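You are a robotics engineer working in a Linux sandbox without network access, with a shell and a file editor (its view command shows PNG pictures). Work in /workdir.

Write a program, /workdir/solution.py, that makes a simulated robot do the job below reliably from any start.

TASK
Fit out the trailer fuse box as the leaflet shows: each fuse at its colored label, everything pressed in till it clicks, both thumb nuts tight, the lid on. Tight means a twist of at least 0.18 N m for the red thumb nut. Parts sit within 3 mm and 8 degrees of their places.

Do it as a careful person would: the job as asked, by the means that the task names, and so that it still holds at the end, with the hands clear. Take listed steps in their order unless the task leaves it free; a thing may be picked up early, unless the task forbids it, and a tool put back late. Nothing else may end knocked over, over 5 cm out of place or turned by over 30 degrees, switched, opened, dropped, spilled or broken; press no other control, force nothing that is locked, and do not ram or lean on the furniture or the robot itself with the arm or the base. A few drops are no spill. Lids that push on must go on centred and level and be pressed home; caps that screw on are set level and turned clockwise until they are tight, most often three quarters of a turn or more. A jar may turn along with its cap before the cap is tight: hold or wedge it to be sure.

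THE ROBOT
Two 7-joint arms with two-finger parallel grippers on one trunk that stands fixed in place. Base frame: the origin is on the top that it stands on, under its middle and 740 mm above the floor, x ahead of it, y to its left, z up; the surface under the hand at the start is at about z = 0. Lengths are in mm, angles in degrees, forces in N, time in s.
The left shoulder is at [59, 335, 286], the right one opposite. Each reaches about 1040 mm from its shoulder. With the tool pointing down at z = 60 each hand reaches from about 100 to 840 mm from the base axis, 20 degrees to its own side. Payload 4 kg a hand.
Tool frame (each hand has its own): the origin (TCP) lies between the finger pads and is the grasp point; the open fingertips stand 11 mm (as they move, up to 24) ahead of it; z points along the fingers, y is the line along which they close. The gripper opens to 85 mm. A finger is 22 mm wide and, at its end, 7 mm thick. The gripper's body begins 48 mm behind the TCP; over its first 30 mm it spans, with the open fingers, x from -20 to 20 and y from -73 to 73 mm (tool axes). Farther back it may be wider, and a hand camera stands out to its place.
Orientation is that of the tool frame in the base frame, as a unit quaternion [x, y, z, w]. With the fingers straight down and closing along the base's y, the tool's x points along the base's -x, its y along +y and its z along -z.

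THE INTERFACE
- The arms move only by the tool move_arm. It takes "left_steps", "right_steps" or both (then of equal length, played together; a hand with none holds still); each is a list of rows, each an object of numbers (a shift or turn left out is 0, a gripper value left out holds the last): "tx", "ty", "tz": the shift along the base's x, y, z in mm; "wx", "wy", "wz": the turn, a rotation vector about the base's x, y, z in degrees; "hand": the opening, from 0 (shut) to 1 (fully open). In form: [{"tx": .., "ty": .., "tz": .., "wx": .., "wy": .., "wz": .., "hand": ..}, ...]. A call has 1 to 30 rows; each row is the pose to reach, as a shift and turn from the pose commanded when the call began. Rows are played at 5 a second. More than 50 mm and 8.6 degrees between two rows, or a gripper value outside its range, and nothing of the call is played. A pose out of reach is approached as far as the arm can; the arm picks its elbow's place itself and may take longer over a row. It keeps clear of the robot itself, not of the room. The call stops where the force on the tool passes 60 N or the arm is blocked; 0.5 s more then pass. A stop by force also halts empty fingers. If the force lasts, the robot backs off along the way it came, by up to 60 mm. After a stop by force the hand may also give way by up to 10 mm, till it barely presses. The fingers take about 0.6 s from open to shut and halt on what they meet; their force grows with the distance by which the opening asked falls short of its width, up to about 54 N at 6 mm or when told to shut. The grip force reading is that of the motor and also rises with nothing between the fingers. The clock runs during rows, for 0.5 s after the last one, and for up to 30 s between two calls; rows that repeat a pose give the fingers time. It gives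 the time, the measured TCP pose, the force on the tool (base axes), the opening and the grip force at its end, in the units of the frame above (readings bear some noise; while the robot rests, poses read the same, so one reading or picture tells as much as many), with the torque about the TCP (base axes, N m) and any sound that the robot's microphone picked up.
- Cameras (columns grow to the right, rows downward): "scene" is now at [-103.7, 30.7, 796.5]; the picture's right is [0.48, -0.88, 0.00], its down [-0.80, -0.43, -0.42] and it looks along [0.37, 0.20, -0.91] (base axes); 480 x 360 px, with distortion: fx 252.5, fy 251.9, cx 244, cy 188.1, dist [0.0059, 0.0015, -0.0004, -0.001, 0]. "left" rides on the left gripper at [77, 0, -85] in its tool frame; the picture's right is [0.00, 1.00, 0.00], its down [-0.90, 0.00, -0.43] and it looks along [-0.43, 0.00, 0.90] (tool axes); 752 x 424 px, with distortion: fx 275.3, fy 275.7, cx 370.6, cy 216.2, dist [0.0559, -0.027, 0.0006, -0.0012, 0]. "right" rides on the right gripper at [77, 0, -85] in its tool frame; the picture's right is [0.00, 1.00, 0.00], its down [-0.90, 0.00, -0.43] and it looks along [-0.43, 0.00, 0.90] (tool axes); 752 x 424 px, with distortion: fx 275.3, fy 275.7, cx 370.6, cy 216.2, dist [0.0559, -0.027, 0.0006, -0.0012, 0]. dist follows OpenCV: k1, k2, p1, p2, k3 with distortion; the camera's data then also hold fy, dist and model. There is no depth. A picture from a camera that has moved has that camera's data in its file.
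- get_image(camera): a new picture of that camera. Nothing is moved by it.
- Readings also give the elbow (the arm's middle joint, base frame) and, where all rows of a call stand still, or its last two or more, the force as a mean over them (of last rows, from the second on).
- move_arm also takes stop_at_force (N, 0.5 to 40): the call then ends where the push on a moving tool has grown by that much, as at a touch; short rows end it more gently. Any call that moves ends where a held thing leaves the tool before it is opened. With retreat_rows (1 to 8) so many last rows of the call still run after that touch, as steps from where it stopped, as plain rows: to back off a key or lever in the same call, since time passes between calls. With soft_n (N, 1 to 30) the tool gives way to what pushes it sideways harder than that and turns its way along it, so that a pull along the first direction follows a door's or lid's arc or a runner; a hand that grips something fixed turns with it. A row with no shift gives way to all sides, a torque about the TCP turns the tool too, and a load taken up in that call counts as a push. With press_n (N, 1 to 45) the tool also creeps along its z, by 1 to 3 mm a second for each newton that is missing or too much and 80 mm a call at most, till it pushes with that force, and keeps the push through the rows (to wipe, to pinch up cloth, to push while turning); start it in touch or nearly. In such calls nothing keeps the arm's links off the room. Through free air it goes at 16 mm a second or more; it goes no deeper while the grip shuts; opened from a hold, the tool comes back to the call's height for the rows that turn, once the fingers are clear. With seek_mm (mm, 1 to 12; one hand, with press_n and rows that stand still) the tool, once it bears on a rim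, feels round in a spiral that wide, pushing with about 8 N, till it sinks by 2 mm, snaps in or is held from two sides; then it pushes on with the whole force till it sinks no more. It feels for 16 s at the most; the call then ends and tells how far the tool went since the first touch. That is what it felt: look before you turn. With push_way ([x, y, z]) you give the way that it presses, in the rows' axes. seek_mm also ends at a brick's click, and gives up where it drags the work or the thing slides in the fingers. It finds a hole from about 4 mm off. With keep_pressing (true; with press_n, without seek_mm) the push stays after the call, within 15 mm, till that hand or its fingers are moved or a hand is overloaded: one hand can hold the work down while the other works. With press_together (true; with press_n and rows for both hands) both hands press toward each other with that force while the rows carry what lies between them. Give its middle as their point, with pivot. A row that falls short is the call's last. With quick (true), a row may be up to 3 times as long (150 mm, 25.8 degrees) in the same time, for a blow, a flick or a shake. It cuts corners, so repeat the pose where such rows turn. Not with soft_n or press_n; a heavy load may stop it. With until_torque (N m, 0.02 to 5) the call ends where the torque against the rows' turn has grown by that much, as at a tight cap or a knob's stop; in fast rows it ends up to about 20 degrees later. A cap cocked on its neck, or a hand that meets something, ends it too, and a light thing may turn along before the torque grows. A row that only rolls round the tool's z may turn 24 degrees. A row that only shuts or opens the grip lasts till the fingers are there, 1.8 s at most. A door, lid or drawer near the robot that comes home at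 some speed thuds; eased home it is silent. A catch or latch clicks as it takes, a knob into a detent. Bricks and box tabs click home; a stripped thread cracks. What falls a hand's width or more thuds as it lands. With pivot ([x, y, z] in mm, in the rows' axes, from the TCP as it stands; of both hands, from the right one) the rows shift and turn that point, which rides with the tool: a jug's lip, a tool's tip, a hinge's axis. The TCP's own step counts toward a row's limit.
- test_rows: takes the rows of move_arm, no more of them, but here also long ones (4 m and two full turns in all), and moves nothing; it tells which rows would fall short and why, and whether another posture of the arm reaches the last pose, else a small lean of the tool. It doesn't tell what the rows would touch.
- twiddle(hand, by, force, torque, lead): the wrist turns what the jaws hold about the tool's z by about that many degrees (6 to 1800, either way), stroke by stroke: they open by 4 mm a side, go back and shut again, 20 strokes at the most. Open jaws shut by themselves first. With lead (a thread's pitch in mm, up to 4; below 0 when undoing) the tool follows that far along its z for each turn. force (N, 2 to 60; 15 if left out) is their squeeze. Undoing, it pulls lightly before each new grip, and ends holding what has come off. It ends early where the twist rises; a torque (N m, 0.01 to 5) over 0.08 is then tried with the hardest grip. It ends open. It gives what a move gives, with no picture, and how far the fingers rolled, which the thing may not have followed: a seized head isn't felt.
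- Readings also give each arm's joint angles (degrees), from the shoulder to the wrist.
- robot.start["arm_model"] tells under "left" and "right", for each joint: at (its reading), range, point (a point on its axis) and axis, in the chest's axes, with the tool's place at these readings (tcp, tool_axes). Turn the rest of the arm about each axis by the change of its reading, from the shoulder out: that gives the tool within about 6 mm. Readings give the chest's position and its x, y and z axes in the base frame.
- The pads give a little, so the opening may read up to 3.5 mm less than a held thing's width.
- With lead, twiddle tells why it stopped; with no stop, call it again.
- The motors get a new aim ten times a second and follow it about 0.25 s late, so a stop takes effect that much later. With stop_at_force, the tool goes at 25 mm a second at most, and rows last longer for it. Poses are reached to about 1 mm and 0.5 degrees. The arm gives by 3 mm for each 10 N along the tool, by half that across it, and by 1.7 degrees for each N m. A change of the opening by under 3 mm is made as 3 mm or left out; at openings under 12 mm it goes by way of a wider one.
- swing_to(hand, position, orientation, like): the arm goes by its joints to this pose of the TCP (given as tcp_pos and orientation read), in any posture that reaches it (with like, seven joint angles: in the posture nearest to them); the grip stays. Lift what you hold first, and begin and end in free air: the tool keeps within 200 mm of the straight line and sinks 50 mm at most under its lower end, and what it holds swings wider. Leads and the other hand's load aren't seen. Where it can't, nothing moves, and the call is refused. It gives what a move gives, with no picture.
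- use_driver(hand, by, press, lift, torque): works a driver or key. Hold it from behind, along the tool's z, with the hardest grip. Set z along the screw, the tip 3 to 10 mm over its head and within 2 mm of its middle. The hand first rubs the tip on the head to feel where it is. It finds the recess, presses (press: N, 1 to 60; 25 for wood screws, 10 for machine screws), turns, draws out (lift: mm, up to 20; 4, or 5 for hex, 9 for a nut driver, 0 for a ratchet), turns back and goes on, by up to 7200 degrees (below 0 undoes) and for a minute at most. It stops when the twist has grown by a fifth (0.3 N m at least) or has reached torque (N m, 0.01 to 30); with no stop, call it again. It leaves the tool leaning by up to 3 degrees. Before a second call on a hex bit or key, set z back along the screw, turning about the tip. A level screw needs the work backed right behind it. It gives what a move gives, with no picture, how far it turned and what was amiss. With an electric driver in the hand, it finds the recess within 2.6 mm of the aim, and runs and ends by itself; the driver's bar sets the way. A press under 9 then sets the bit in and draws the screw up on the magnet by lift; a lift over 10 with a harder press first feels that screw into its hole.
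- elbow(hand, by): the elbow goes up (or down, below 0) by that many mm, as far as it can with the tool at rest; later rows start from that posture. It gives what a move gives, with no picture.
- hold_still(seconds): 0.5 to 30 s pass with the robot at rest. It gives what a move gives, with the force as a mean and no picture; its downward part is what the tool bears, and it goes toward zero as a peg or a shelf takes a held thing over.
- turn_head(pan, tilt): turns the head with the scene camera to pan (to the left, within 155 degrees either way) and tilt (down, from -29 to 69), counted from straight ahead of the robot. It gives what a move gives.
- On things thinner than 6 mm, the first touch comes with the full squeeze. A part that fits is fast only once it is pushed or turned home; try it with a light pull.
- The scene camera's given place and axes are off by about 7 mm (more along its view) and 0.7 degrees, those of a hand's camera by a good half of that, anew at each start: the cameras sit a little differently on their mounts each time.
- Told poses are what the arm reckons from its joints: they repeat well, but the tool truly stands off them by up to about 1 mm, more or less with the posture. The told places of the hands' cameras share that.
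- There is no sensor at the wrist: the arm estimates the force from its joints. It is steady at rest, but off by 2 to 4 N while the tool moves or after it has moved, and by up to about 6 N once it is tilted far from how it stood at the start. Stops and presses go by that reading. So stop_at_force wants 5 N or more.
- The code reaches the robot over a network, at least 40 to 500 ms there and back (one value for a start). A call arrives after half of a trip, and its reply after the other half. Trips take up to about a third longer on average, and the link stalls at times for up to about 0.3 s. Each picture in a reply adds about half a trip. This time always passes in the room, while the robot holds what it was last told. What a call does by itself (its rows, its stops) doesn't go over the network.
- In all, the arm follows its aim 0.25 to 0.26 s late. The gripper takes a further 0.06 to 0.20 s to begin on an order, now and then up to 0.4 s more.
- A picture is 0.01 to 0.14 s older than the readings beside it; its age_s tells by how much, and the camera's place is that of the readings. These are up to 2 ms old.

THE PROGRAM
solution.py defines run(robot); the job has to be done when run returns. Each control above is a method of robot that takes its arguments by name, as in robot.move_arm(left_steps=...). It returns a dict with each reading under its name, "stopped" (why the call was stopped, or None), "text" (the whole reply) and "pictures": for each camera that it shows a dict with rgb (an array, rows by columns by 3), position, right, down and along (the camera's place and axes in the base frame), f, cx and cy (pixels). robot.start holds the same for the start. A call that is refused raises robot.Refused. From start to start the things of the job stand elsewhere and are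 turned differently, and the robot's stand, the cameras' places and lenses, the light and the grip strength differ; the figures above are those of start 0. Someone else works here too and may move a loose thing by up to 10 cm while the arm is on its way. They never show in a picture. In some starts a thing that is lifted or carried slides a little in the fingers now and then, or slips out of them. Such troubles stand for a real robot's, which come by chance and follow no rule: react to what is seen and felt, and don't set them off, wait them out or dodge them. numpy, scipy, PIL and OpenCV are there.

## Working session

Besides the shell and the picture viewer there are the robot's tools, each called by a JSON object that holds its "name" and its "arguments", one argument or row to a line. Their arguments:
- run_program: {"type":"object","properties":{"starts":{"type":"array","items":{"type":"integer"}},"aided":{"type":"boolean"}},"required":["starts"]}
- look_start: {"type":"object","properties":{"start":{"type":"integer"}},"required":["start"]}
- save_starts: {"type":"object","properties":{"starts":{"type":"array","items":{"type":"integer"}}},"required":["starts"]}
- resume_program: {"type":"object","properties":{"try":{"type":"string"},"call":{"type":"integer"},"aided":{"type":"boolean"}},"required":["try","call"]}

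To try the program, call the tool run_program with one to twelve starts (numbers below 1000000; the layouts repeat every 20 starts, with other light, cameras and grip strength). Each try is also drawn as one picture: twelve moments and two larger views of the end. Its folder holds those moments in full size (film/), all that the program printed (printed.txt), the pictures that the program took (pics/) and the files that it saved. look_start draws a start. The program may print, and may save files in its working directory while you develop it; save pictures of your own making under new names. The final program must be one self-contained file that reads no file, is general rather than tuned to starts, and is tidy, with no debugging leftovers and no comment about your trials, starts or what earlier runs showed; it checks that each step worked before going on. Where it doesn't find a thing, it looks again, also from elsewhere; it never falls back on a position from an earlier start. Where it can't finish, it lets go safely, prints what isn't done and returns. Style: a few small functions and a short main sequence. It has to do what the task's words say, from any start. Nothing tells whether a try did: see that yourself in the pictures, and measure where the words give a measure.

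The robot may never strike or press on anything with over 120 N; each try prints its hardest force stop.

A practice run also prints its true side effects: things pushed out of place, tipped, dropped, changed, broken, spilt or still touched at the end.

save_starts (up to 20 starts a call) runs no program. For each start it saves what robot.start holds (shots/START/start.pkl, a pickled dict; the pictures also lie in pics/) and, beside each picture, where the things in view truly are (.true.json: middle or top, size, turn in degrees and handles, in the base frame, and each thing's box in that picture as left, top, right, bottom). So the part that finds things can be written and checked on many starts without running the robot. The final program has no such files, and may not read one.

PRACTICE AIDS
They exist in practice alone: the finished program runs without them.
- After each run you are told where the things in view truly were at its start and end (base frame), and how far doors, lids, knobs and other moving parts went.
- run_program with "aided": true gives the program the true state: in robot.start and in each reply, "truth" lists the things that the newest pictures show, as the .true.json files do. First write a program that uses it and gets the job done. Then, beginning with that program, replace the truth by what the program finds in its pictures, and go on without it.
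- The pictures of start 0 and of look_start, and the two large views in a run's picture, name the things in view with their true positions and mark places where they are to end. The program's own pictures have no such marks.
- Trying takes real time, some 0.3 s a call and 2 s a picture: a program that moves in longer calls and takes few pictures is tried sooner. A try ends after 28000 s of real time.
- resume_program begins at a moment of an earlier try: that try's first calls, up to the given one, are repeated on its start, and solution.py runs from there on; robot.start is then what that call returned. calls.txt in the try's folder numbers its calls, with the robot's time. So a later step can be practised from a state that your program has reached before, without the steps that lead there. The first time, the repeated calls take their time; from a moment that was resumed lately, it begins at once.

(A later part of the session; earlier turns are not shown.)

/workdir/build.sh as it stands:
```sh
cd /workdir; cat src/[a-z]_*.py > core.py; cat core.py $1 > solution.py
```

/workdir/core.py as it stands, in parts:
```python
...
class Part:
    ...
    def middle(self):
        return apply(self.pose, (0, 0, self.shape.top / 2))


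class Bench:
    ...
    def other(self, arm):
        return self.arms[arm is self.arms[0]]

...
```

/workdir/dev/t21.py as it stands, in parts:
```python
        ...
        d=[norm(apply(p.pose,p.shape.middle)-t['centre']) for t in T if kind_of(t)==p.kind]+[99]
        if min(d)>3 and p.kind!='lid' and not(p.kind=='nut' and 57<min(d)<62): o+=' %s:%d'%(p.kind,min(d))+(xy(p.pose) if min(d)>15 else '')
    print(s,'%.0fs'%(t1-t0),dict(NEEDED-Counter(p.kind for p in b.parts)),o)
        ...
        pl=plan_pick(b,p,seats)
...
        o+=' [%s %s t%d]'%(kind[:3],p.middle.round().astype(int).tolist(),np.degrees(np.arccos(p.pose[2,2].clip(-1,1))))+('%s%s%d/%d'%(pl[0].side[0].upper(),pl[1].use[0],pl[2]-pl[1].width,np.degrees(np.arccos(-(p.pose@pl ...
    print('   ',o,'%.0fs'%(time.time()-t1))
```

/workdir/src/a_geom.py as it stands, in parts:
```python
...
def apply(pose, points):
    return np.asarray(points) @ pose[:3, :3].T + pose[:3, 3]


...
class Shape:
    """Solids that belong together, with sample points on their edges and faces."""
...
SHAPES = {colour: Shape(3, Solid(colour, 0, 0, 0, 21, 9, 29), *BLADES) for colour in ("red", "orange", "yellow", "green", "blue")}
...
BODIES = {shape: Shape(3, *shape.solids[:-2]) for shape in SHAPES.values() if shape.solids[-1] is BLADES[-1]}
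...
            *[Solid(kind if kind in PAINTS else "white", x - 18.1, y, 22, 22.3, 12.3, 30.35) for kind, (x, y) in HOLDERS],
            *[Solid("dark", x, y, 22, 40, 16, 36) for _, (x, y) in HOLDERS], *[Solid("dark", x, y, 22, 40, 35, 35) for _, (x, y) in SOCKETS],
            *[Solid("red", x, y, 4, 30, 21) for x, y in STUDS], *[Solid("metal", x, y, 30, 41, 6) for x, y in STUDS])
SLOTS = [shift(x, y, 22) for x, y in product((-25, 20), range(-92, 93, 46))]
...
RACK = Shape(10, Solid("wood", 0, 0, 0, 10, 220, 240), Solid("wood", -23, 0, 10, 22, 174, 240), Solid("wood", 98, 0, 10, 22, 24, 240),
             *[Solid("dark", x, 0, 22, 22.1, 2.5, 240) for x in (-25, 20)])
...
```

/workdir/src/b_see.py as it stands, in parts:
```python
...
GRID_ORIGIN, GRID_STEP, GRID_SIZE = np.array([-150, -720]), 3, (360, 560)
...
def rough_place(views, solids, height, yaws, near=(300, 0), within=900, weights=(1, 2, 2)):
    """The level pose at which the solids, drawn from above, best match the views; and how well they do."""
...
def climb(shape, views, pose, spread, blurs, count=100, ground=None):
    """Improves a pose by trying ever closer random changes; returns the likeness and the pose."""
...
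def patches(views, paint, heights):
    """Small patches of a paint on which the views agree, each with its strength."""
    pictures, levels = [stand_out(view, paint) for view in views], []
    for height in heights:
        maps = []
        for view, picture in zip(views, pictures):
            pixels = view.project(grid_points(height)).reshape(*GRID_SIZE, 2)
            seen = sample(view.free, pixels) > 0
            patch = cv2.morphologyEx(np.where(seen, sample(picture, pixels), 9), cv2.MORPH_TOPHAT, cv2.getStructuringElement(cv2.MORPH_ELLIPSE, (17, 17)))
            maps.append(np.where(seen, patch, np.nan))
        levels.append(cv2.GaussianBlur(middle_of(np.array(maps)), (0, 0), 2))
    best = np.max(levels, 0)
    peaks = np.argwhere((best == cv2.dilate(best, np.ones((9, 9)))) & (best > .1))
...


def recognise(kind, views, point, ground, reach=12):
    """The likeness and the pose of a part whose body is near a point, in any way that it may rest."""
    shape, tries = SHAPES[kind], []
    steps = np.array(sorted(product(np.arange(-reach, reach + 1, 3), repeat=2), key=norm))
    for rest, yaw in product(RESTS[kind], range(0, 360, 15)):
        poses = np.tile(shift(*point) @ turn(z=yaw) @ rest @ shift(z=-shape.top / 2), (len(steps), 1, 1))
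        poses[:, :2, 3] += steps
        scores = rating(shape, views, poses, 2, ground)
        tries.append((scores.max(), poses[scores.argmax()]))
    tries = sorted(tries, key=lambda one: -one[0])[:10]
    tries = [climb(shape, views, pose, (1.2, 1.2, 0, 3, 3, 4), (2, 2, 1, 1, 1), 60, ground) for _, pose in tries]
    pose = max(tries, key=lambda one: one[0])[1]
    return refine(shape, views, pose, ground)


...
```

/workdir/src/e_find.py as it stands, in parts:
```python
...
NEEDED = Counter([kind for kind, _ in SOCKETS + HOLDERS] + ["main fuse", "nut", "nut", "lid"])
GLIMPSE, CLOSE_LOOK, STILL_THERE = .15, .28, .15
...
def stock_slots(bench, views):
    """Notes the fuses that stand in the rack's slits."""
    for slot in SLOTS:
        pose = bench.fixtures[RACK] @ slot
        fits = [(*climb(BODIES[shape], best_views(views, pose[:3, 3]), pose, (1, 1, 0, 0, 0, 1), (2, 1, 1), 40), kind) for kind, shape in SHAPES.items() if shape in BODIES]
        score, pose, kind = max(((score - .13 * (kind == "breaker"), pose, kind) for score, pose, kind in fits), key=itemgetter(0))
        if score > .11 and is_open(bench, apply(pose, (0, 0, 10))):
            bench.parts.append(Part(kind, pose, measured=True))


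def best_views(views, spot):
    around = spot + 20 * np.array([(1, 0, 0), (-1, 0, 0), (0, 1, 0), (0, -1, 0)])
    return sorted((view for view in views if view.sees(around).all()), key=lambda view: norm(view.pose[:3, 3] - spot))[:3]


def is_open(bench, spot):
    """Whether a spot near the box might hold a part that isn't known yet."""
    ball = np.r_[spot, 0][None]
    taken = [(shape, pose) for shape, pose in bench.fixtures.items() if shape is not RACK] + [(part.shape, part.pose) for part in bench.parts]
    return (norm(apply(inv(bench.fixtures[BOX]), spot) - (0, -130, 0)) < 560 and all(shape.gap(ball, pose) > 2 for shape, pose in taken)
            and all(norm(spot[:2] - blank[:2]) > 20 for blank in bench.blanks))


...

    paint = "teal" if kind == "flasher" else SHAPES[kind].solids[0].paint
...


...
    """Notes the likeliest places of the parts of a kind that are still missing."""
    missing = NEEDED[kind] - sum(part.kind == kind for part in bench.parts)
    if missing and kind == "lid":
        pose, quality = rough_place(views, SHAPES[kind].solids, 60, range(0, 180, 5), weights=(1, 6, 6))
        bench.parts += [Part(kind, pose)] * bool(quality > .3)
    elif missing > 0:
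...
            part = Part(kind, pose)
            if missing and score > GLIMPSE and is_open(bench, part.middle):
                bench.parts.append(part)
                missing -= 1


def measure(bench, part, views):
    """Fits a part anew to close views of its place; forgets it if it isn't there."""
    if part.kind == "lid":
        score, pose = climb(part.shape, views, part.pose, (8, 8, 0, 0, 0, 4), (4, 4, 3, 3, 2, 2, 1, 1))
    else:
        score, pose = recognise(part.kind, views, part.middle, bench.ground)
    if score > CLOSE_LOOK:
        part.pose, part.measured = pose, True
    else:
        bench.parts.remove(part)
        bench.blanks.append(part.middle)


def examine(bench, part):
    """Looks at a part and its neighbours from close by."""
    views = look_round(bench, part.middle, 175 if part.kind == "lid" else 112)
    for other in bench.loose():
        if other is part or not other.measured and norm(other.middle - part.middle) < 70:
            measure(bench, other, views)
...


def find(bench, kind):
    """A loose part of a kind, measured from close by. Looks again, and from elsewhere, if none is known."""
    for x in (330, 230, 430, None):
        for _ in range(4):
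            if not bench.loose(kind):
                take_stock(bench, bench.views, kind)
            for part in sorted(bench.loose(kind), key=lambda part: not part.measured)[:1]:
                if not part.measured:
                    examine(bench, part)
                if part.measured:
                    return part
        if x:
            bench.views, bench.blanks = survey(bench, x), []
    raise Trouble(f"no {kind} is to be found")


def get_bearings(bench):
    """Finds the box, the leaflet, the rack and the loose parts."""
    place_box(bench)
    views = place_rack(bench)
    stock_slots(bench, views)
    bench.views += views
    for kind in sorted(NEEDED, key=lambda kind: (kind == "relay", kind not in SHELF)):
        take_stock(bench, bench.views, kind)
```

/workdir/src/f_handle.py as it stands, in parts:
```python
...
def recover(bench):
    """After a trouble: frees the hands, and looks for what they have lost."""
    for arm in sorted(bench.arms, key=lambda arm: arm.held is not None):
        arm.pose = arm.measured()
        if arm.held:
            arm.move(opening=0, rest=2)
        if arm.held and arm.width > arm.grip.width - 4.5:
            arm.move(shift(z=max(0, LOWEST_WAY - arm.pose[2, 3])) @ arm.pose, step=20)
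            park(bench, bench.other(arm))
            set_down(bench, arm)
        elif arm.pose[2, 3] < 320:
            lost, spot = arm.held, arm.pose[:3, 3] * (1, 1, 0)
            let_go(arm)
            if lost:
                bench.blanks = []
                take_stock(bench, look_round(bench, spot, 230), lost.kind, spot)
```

```bash
cd /workdir && ls src
python - <<'E'
p='src/b_see.py'; s=open(p).read()
s=s.replace("on which the views agree, the strongest first.","on which the views agree, each with its strength.")
i=s.index("    peaks = sorted(peaks"); j=s.index("def recognise")
s=s[:i]+'''    return [(best[i, j], np.r_[GRID_ORIGIN + GRID_STEP * np.array([i, j]), heights[np.argmax([level[i, j] for level in levels])]]) for i, j in peaks]


'''+s[j:]
open(p,'w').write(s)
p='src/a_geom.py'; s=open(p).read()
s=s.replace("RACK = Shape(",'SHELF = {"main fuse": [(-78, 60, 29)], "nut": [(-78, -30, 32), (-78, -90, 32)]}\nRACK = Shape(')
open(p,'w').write(s)
p='src/e_find.py'; s=open(p).read()
s=s.replace("climb(BODIES[shape], views, pose,","climb(BODIES[shape], best_views(views, pose[:3, 3]), pose,")
i=s.index("def take_stock"); j=s.index("def measure(")
s=s[:i]+'''def likely_spots(bench, views, kind, near):
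    """Where the views may show a part of this kind, the likeliest first."""
    def odds(patch):
        strength, spot = patch
        over_box = (abs(apply(inv(bench.fixtures[BOX]), spot)[:2]) < (80, 112)).all()
        return strength - (.2 * over_box if near is None else norm(spot[:2] - near[:2]) / 600)

    paint = "teal" if kind == "flasher" else SHAPES[kind].solids[0].paint
    spots = [apply(bench.fixtures[RACK], spot) for spot in SHELF.get(kind, [])]
    spots += [spot for _, spot in sorted(patches(views, paint, (8, 20, 32, 44)), key=odds, reverse=True)]
    return [spot for spot in spots if is_open(bench, spot) and best_views(views, spot)]


def take_stock(bench, views, kind, near=None):
    """Notes the likeliest places of the parts of a kind that are still missing."""
    missing = NEEDED[kind] - sum(part.kind == kind for part in bench.parts)
    if missing and kind == "lid":
        pose, quality = rough_place(views, SHAPES[kind].solids, 60, range(0, 180, 5), weights=(1, 6, 6))
        bench.parts += [Part(kind, pose)] * bool(quality > .3)
    elif missing > 0:
        spots = likely_spots(bench, views, kind, near)[:missing + (6 if kind in ("relay", "breaker") else 2)]
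        fits = [recognise(kind, best_views(views, spot), spot, bench.ground) for spot in spots]
        for score, pose in sorted(fits, key=lambda fit: fit[1][2, 3] / 300 - fit[0]):
            part = Part(kind, pose)
            if missing and score > GLIMPSE and is_open(bench, part.middle):
                bench.parts.append(part)
                missing -= 1


'''+s[j:]
s=s.replace("            take_stock(bench, views, other.kind)","            take_stock(bench, views, other.kind, other.middle)")
s=s.replace('take_stock(bench, views if kind in ("nut", "main fuse") else bench.views, kind)','take_stock(bench, bench.views, kind)').replace('(kind == "relay", kind != "nut")','(kind == "relay", kind not in SHELF)')
open(p,'w').write(s)
p='src/f_handle.py'; s=open(p).read()
s=s.replace("230), lost.kind)","230), lost.kind, spot)")
open(p,'w').write(s)
E
sh build.sh ""; cd dev; python - <<'E'
s=open('t21.py').read()
s=s.replace("if min(d)>3:","if min(d)>3 and p.kind!='lid' and not(p.kind=='nut' and 57<min(d)<62):")
s=s.replace("        o+=' %s:'%kind[:3]+","        if pl and pl[1].use!='shift': o+=' '+pl[0].side[0].upper()+pl[1].use[0]; continue\n        o+=' [%s %s t%d]'%(kind[:3],p.middle.round().astype(int).tolist(),np.degrees(np.arccos(p.pose[2,2].clip(-1,1))))+")
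open('t21.py','w').write(s)
E
export OMP_NUM_THREADS=1; python t21.py 1 3 4 5 6 > ../tmp/a.txt 2>&1 & python t21.py 7 8 9 11 12; wait; cat ../tmp/a.txt
```

```text
a_geom.py
b_see.py
c_arm.py
d_bench.py
e_find.py
f_handle.py
g_job.py
7 30s {}  relay:99(520.1,79.8,18.7 y79.5)
     [rel [306, -217, 15] t95]Rs16/27 Rh Lh [rel [521, 67, 15] t107]Ls16/25 Lf Rf Rf [ora [385, 80, 6] t95]Ls16/13 Lf Lf [ora [482, 82, 5] t90]Rs7/30 Rf Rf Rf Lf Rf 26s
8 35s {}  flasher:3
     [rel [457, -79, 14] t89]Rs16/14 Rh [rel [452, -445, 14] t89]Rs16/29 Rh Rf Rf Rf Rh Rh [red [266, -393, 32] t0]Rs16/14 [ora [346, -236, 5] t90]Ls16/0 [yel [365, -394, 22] t143]Rs16/12 Rf Rf [mai [211, -394, 29] t0]Ls16/15 [nut [237, -480, 32] t0]Rs16/15 17s
9 31s {} 
     Rh [fla [218, -433, 14] t90]Rs16/15 Rh Lh Rf Rf Rf Rf Rh Rf [ora [407, -324, 7] t85]Ls16/25 Rf [gre [455, -492, 25] t39]Rs16/35 Rf Rf Rf 16s
11 28s {}  relay:99(737.8,-249.7,16.5 y-80.6)
     [rel [458, 217, 14] t90]Ls16/15 Rh Rh Rh Lf Rf Rf Lf Lf Lf [ora [402, 91, 9] t89]Ls16/0 [yel [609, -4, 5] t90]Rs16/15 Rf Rf Lf Rf 26s
12 32s {}  relay:99(539.7,62.0,14.3 y-179.4)
     Rh Rh Rh [rel [539, 75, 18] t73]Ls16/51 Rf Rf Rf Rf Rf Rf Rh Rf Rf Rf [mai [278, -372, 29] t0]Ls16/15 Rf 18s
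1 30s {}  breaker:99(307.5,21.1,22.0 y0.7) main fuse:99(234.9,159.3,14.9 y-90.5) relay:99(680.6,148.0,14.0 y103.0)
     [rel [307, 90, 18] t90]Rs16/29 [fla [152, -191, 14] t90]Ls16/0 Lh [rel [674, 136, 14] t90]NONE Rf Rf Rf Lh Rf Rf [ora [251, 111, 9] t90]NONE Rf Rf Rf [mai [235, 153, 16] t79]NONE Lf 23s
3 36s {}  blue:11
     Rh Rh [rel [251, -73, 16] t87]Ls16/6 [rel [309, 88, 18] t89]Ls16/0 Lf Rf Rf Lh [blu [467, -46, 25] t39]Ls16/20 Lf [ora [393, 72, 6] t98]NONE Rf Rh Rf Lf Rf 27s
4 28s {}  main fuse:99(234.0,159.6,14.8 y-105.4) relay:99(421.3,445.7,14.0 y-73.1)
     [rel [121, 48, 14] t89]Ls16/14 Lh [rel [131, 101, 14] t90]Ls16/15 [rel [425, 459, 14] t90]NONE Rf Rf Rf Rf Rf Rf Lh Rf Rf Rf [mai [234, 153, 16] t77]NONE Lf 22s
5 30s {} 
     Rh Lh [rel [449, 129, 17] t96]Ls16/6 Rh Rf Rf Rf Lh [blu [468, -25, 25] t39]Ls16/13 Rf [ora [358, 91, 10] t103]Rs7/17 Rf Rh Rf Lf Rf 29s
6 37s {} 
     Rh Rh Lh Lh Lf Rf Rf Lh [blu [577, 18, 5] t90]Ls16/15 Lf Lh Rf Rf Rf Lf Rf 31s
```

```bash
cd /workdir && ls && wc -l src/*.py && cat build.sh
```

```text
base.py
build.sh
core.py
dev
exp1.py
exp2.py
explore.py
pics
rec.py
runs
shots
solution.py
src
start0
tmp
  179 src/a_geom.py
  294 src/b_see.py
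  140 src/c_arm.py
  136 src/d_bench.py
  174 src/e_find.py
  243 src/f_handle.py
  108 src/g_job.py
 1274 total
cd /workdir; cat src/[a-z]_*.py > core.py; cat core.py $1 > solution.py
```

```bash
cd /workdir && cat src/a_geom.py
```

```text
"""Fits out the trailer fuse box: relays, blade fuses, main fuse, thumb nuts and lid.

Lengths are in mm and angles in degrees; poses are 4 x 4 matrices in the base frame.
"""
from collections import Counter
from contextlib import suppress
from dataclasses import dataclass, replace
from functools import lru_cache
from itertools import product
from operator import itemgetter

import cv2
import numpy as np
from numpy.linalg import inv, norm
from scipy.optimize import least_squares
from scipy.spatial.transform import Rotation


class Trouble(Exception):
    """A step did not work out."""


# ---------------------------------------------------------------- geometry

def shift(x=0., y=0., z=0.):
    pose = np.eye(4)
    pose[:3, 3] = x, y, z
    return pose


def turn(x=0., y=0., z=0.):
    pose = np.eye(4)
    pose[:3, :3] = cv2.Rodrigues(np.radians([x, y, z], dtype=float))[0]
    return pose


def apply(pose, points):
    return np.asarray(points) @ pose[:3, :3].T + pose[:3, 3]


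def flat(x, y, yaw, z=0.):
    return shift(x, y, z) @ turn(z=yaw)


def heading_of(pose):
    return np.degrees(np.arctan2(pose[1, 0], pose[0, 0]))


def difference(start, end):
    """The shift and the rotation vector, in base axes, that lead from one pose to another."""
    return end[:3, 3] - start[:3, 3], Rotation.from_matrix(end[:3, :3] @ start[:3, :3].T).as_rotvec(degrees=True)


def displaced(pose, move, rotation=(0, 0, 0)):
    """The pose shifted, and turned about its own origin, along the base axes."""
    return shift(*pose[:3, 3] + move) @ turn(*rotation) @ shift(*-pose[:3, 3]) @ pose


DOWN = turn(y=180)


@dataclass
class Solid:
    """An upright box or cylinder of one paint."""
    paint: str
    x: float
    y: float
    bottom: float
    top: float
    length: float
    width: float = None

    def __post_init__(self):
        self.round = self.width is None
        if self.round:
            angles = np.radians(np.arange(0, 360, 22.5))
            outline = np.c_[np.cos(angles), np.sin(angles)] * self.length * .506
        else:
            outline = np.array([(1, 1), (-1, 1), (-1, -1), (1, -1)]) * (self.length / 2, self.width / 2)
        self.outline = outline + (self.x, self.y)
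        self.middle = np.array([self.x, self.y, (self.bottom + self.top) / 2])
        self.half = np.array([self.length, self.width or self.length, self.top - self.bottom]) / 2
        sides = np.roll(outline, -1, 0) - outline
        outward = np.c_[sides[:, 1], -sides[:, 0], 0 * sides[:, 0]] / norm(sides, axis=1)[:, None]
        self.normals = np.r_[outward, [(0, 0, -1), (0, 0, 1)]]
        self.offsets = np.r_[(outward[:, :2] * self.outline).sum(1), -self.bottom, self.top]

    def hides(self, points, eye):
        depth = self.offsets - .15 - points @ self.normals.T
        rate = (eye - points) @ self.normals.T + 1e-9
        enter = np.where(rate < 0, depth / rate, 0).max(1).clip(0)
        return enter < np.where(rate > 0, depth / rate, 1).min(1)


class Shape:
    """Solids that belong together, with sample points on their edges and faces."""

    def __init__(self, spacing, *solids):
        self.solids, edges, faces = solids, [], []

        def between(a, b, spacing):
            count = max(round(norm(np.subtract(b, a)) / spacing), 1)
            return np.linspace(a, b, 2 * count + 1)[1::2]

        for s in solids:
            paint = list(PAINTS).index(s.paint)
            for i, (a, b) in enumerate(zip(s.outline, np.roll(s.outline, -1, 0))):
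                side, before = s.normals[i], s.normals[:-2][i - 1]
                lines = [([*a, s.bottom], [*b, s.bottom], s.normals[-2], False), ([*a, s.top], [*b, s.top], s.normals[-1], False),
                         ([*a, s.bottom], [*a, s.top], before, s.round)]
                for start, end, other, smooth in lines:
                    if norm(np.subtract(end, start)) > spacing / 4:
                        edges += [[*p, *side, *other, paint, smooth] for p in between(start, end, spacing)]
                if s.top - s.bottom > spacing / 2 and (i % 2 or not s.round):
                    faces += [[*p, z, *side, paint] for p in between(a, b, 2 * spacing) for z in between(s.bottom, s.top, 2 * spacing)]
            spread = s.half[:2] * (.75 if s.round else 1)
            faces += [[s.x + x, s.y + y, z, 0, 0, up, paint] for x, y in product(*(between(-h, h, 2 * spacing) for h in spread))
                      for z, up in ((s.bottom, -1), (s.top, 1))]
        self.edges, self.faces = np.array(edges), np.array(faces)
        corners = np.array([s.middle + sign * s.half for s in solids for sign in (-1, 1)])
        self.middles, self.halves, self.rounds = (np.array([getattr(s, name) for s in solids]) for name in ("middle", "half", "round"))
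        self.middle, self.half, self.top = (corners.max(0) + corners.min(0)) / 2, np.ptp(corners, axis=0) / 2, corners[:, 2].max()

    def gap(self, balls, pose):
        """The least distance, up to 30 mm, between the shape at a pose and some balls (x, y, z, radius)."""
        points, radii = (balls[:, :3] - pose[:3, 3]) @ pose[:3, :3], balls[:, 3]
        close = (abs(points - self.middle) - self.half).max(1) < radii + 30
        offsets = abs(points[close, None] - self.middles)
        beyond = offsets - self.halves
        across = np.where(self.rounds, norm(offsets[..., :2], axis=2) - self.halves[:, 0], beyond[..., :2].max(2))
        return (np.maximum(across, beyond[..., 2]) - radii[close, None]).min(initial=30)

    def balls(self, pose):
        return np.pad(apply(pose, self.edges[::3, :3]), ((0, 0), (0, 1)))

    def visible(self, points, eye):
        return ~np.any([s.hides(points, eye) for s in self.solids], axis=0)


# ---------------------------------------------------------------- the things of the job

PAINTS = {"table": (130, 130, 130), "dark": (56, 53, 55), "white": (215, 213, 208), "metal": (150, 150, 152), "mirror": (150, 150, 152), "wood": (185, 147, 111),
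          "red": (190, 80, 80), "orange": (215, 125, 60), "yellow": (179, 156, 55), "green": (71, 125, 75), "blue": (68, 96, 185),
          "teal": (73, 136, 142), "glass": (112, 128, 122)}

# A plug-in part has its origin under the middle of its body, z toward its top and its key toward -x.
BLADES = [Solid("metal", 0, y, -12, 0, 1.6, 8) for y in (-8, 8)]
PINS = [Solid("metal", x, y, -12, 0, 1, 6.3) for x, y in ((-7.5, 0), (7.5, 0), (0, -7), (0, 7))]
SHAPES = {colour: Shape(3, Solid(colour, 0, 0, 0, 21, 9, 29), *BLADES) for colour in ("red", "orange", "yellow", "green", "blue")}
SHAPES["breaker"] = Shape(3, Solid("mirror", 0, 0, 0, 28, 9, 29), Solid("dark", 0, 0, 28, 31, 5, 9), *BLADES)
SHAPES["relay"] = Shape(3, Solid("dark", 0, 0, 0, 27, 28, 28), Solid("white", -15.5, 0, 0, 27, 3, 4), *PINS)
SHAPES["flasher"] = Shape(3, Solid("white", 0, 0, 0, 8, 28, 28), Solid("white", -15.5, 0, 0, 8, 3, 4), Solid("teal", 0, 0, 8, 31, 26), *PINS)
SHAPES["main fuse"] = Shape(3, Solid("white", 0, 0, 1.2, 13, 22, 28), Solid("mirror", 0, 0, 0, 1.2, 18, 83))
SHAPES["nut"] = Shape(3, Solid("red", 0, 0, 0, 19, 25.5), Solid("dark", 0, 0, 19, 19.1, 8))
SHAPES["lid"] = Shape(5, Solid("glass", 0, 0, 0, 58, 157, 223), Solid("dark", 0, 0, 58, 75, 9, 60.5))
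BODIES = {shape: Shape(3, *shape.solids[:-2]) for shape in SHAPES.values() if shape.solids[-1] is BLADES[-1]}
RESTS = dict.fromkeys(SHAPES, [turn(y=tilt) for tilt in (0, 45, 90, 130)] + [turn(x=45), turn(x=90)])
RESTS["nut"] = RESTS["main fuse"] = [turn(), turn(y=90)]
RESTS["relay"] = RESTS["flasher"] = [turn(y=90) @ turn(z=roll) for roll in (0, 90, 270)] + [turn(), turn(y=180)]

# The box has x toward its relay sockets; rows are listed from its left (+y) to its right.
SOCKETS = list(zip(("relay", "flasher", "relay", "relay"), [(47, y) for y in (78, 26, -26, -78)]))
HOLDERS = list(zip(("green", "yellow", "breaker", "orange", "blue", "red", "orange", "yellow", "green", "breaker"),
                   product((-6, -47), (80, 40, 0, -40, -80))))
STUDS = [(31, -150), (-31, -150)]
BOX = Shape(4.5, Solid("mirror", 0, -30, 0, 4, 170, 308), Solid("dark", 0, 0, 4, 12, 156, 224), Solid("dark", 0, 0, 12, 22, 148, 216),
            *[Solid(kind if kind in PAINTS else "white", x - 18.1, y, 22, 22.3, 12.3, 30.35) for kind, (x, y) in HOLDERS],
            *[Solid("dark", x, y, 22, 40, 16, 36) for _, (x, y) in HOLDERS], *[Solid("dark", x, y, 22, 40, 35, 35) for _, (x, y) in SOCKETS],
            *[Solid("red", x, y, 4, 30, 21) for x, y in STUDS], *[Solid("metal", x, y, 30, 41, 6) for x, y in STUDS])
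SLOTS = [shift(x, y, 22) for x, y in product((-25, 20), range(-92, 93, 46))]
SHELF = {"main fuse": [(-78, 60, 29)], "nut": [(-78, -30, 32), (-78, -90, 32)]}
RACK = Shape(10, Solid("wood", 0, 0, 0, 10, 220, 240), Solid("wood", -23, 0, 10, 22, 174, 240), Solid("wood", 98, 0, 10, 22, 24, 240),
             *[Solid("dark", x, 0, 22, 22.1, 2.5, 240) for x in (-25, 20)])
LEAFLET = Shape(15, Solid("white", 149, 0, -2, 0, 298, 421))
LEAFLET_LEAN = turn(y=-62)
LEAFLET_AND_STAND = Shape(500, Solid("white", 150, 0, -180, 0, 304, 425))
CABLE = Shape(500, Solid("red", 31, -125, 4, 14, 8, 34))
TRUNK = Shape(500, Solid("dark", 0, 0, 0, 70, 92), Solid("dark", -5, 0, 70, 115, 135, 64), Solid("dark", -20, 0, 115, 350, 70, 50),
              Solid("dark", -55, 0, 350, 850, 90, 50), *[Solid("white", 60, y, 0, 340, 105) for y in (-330, 330)])
```

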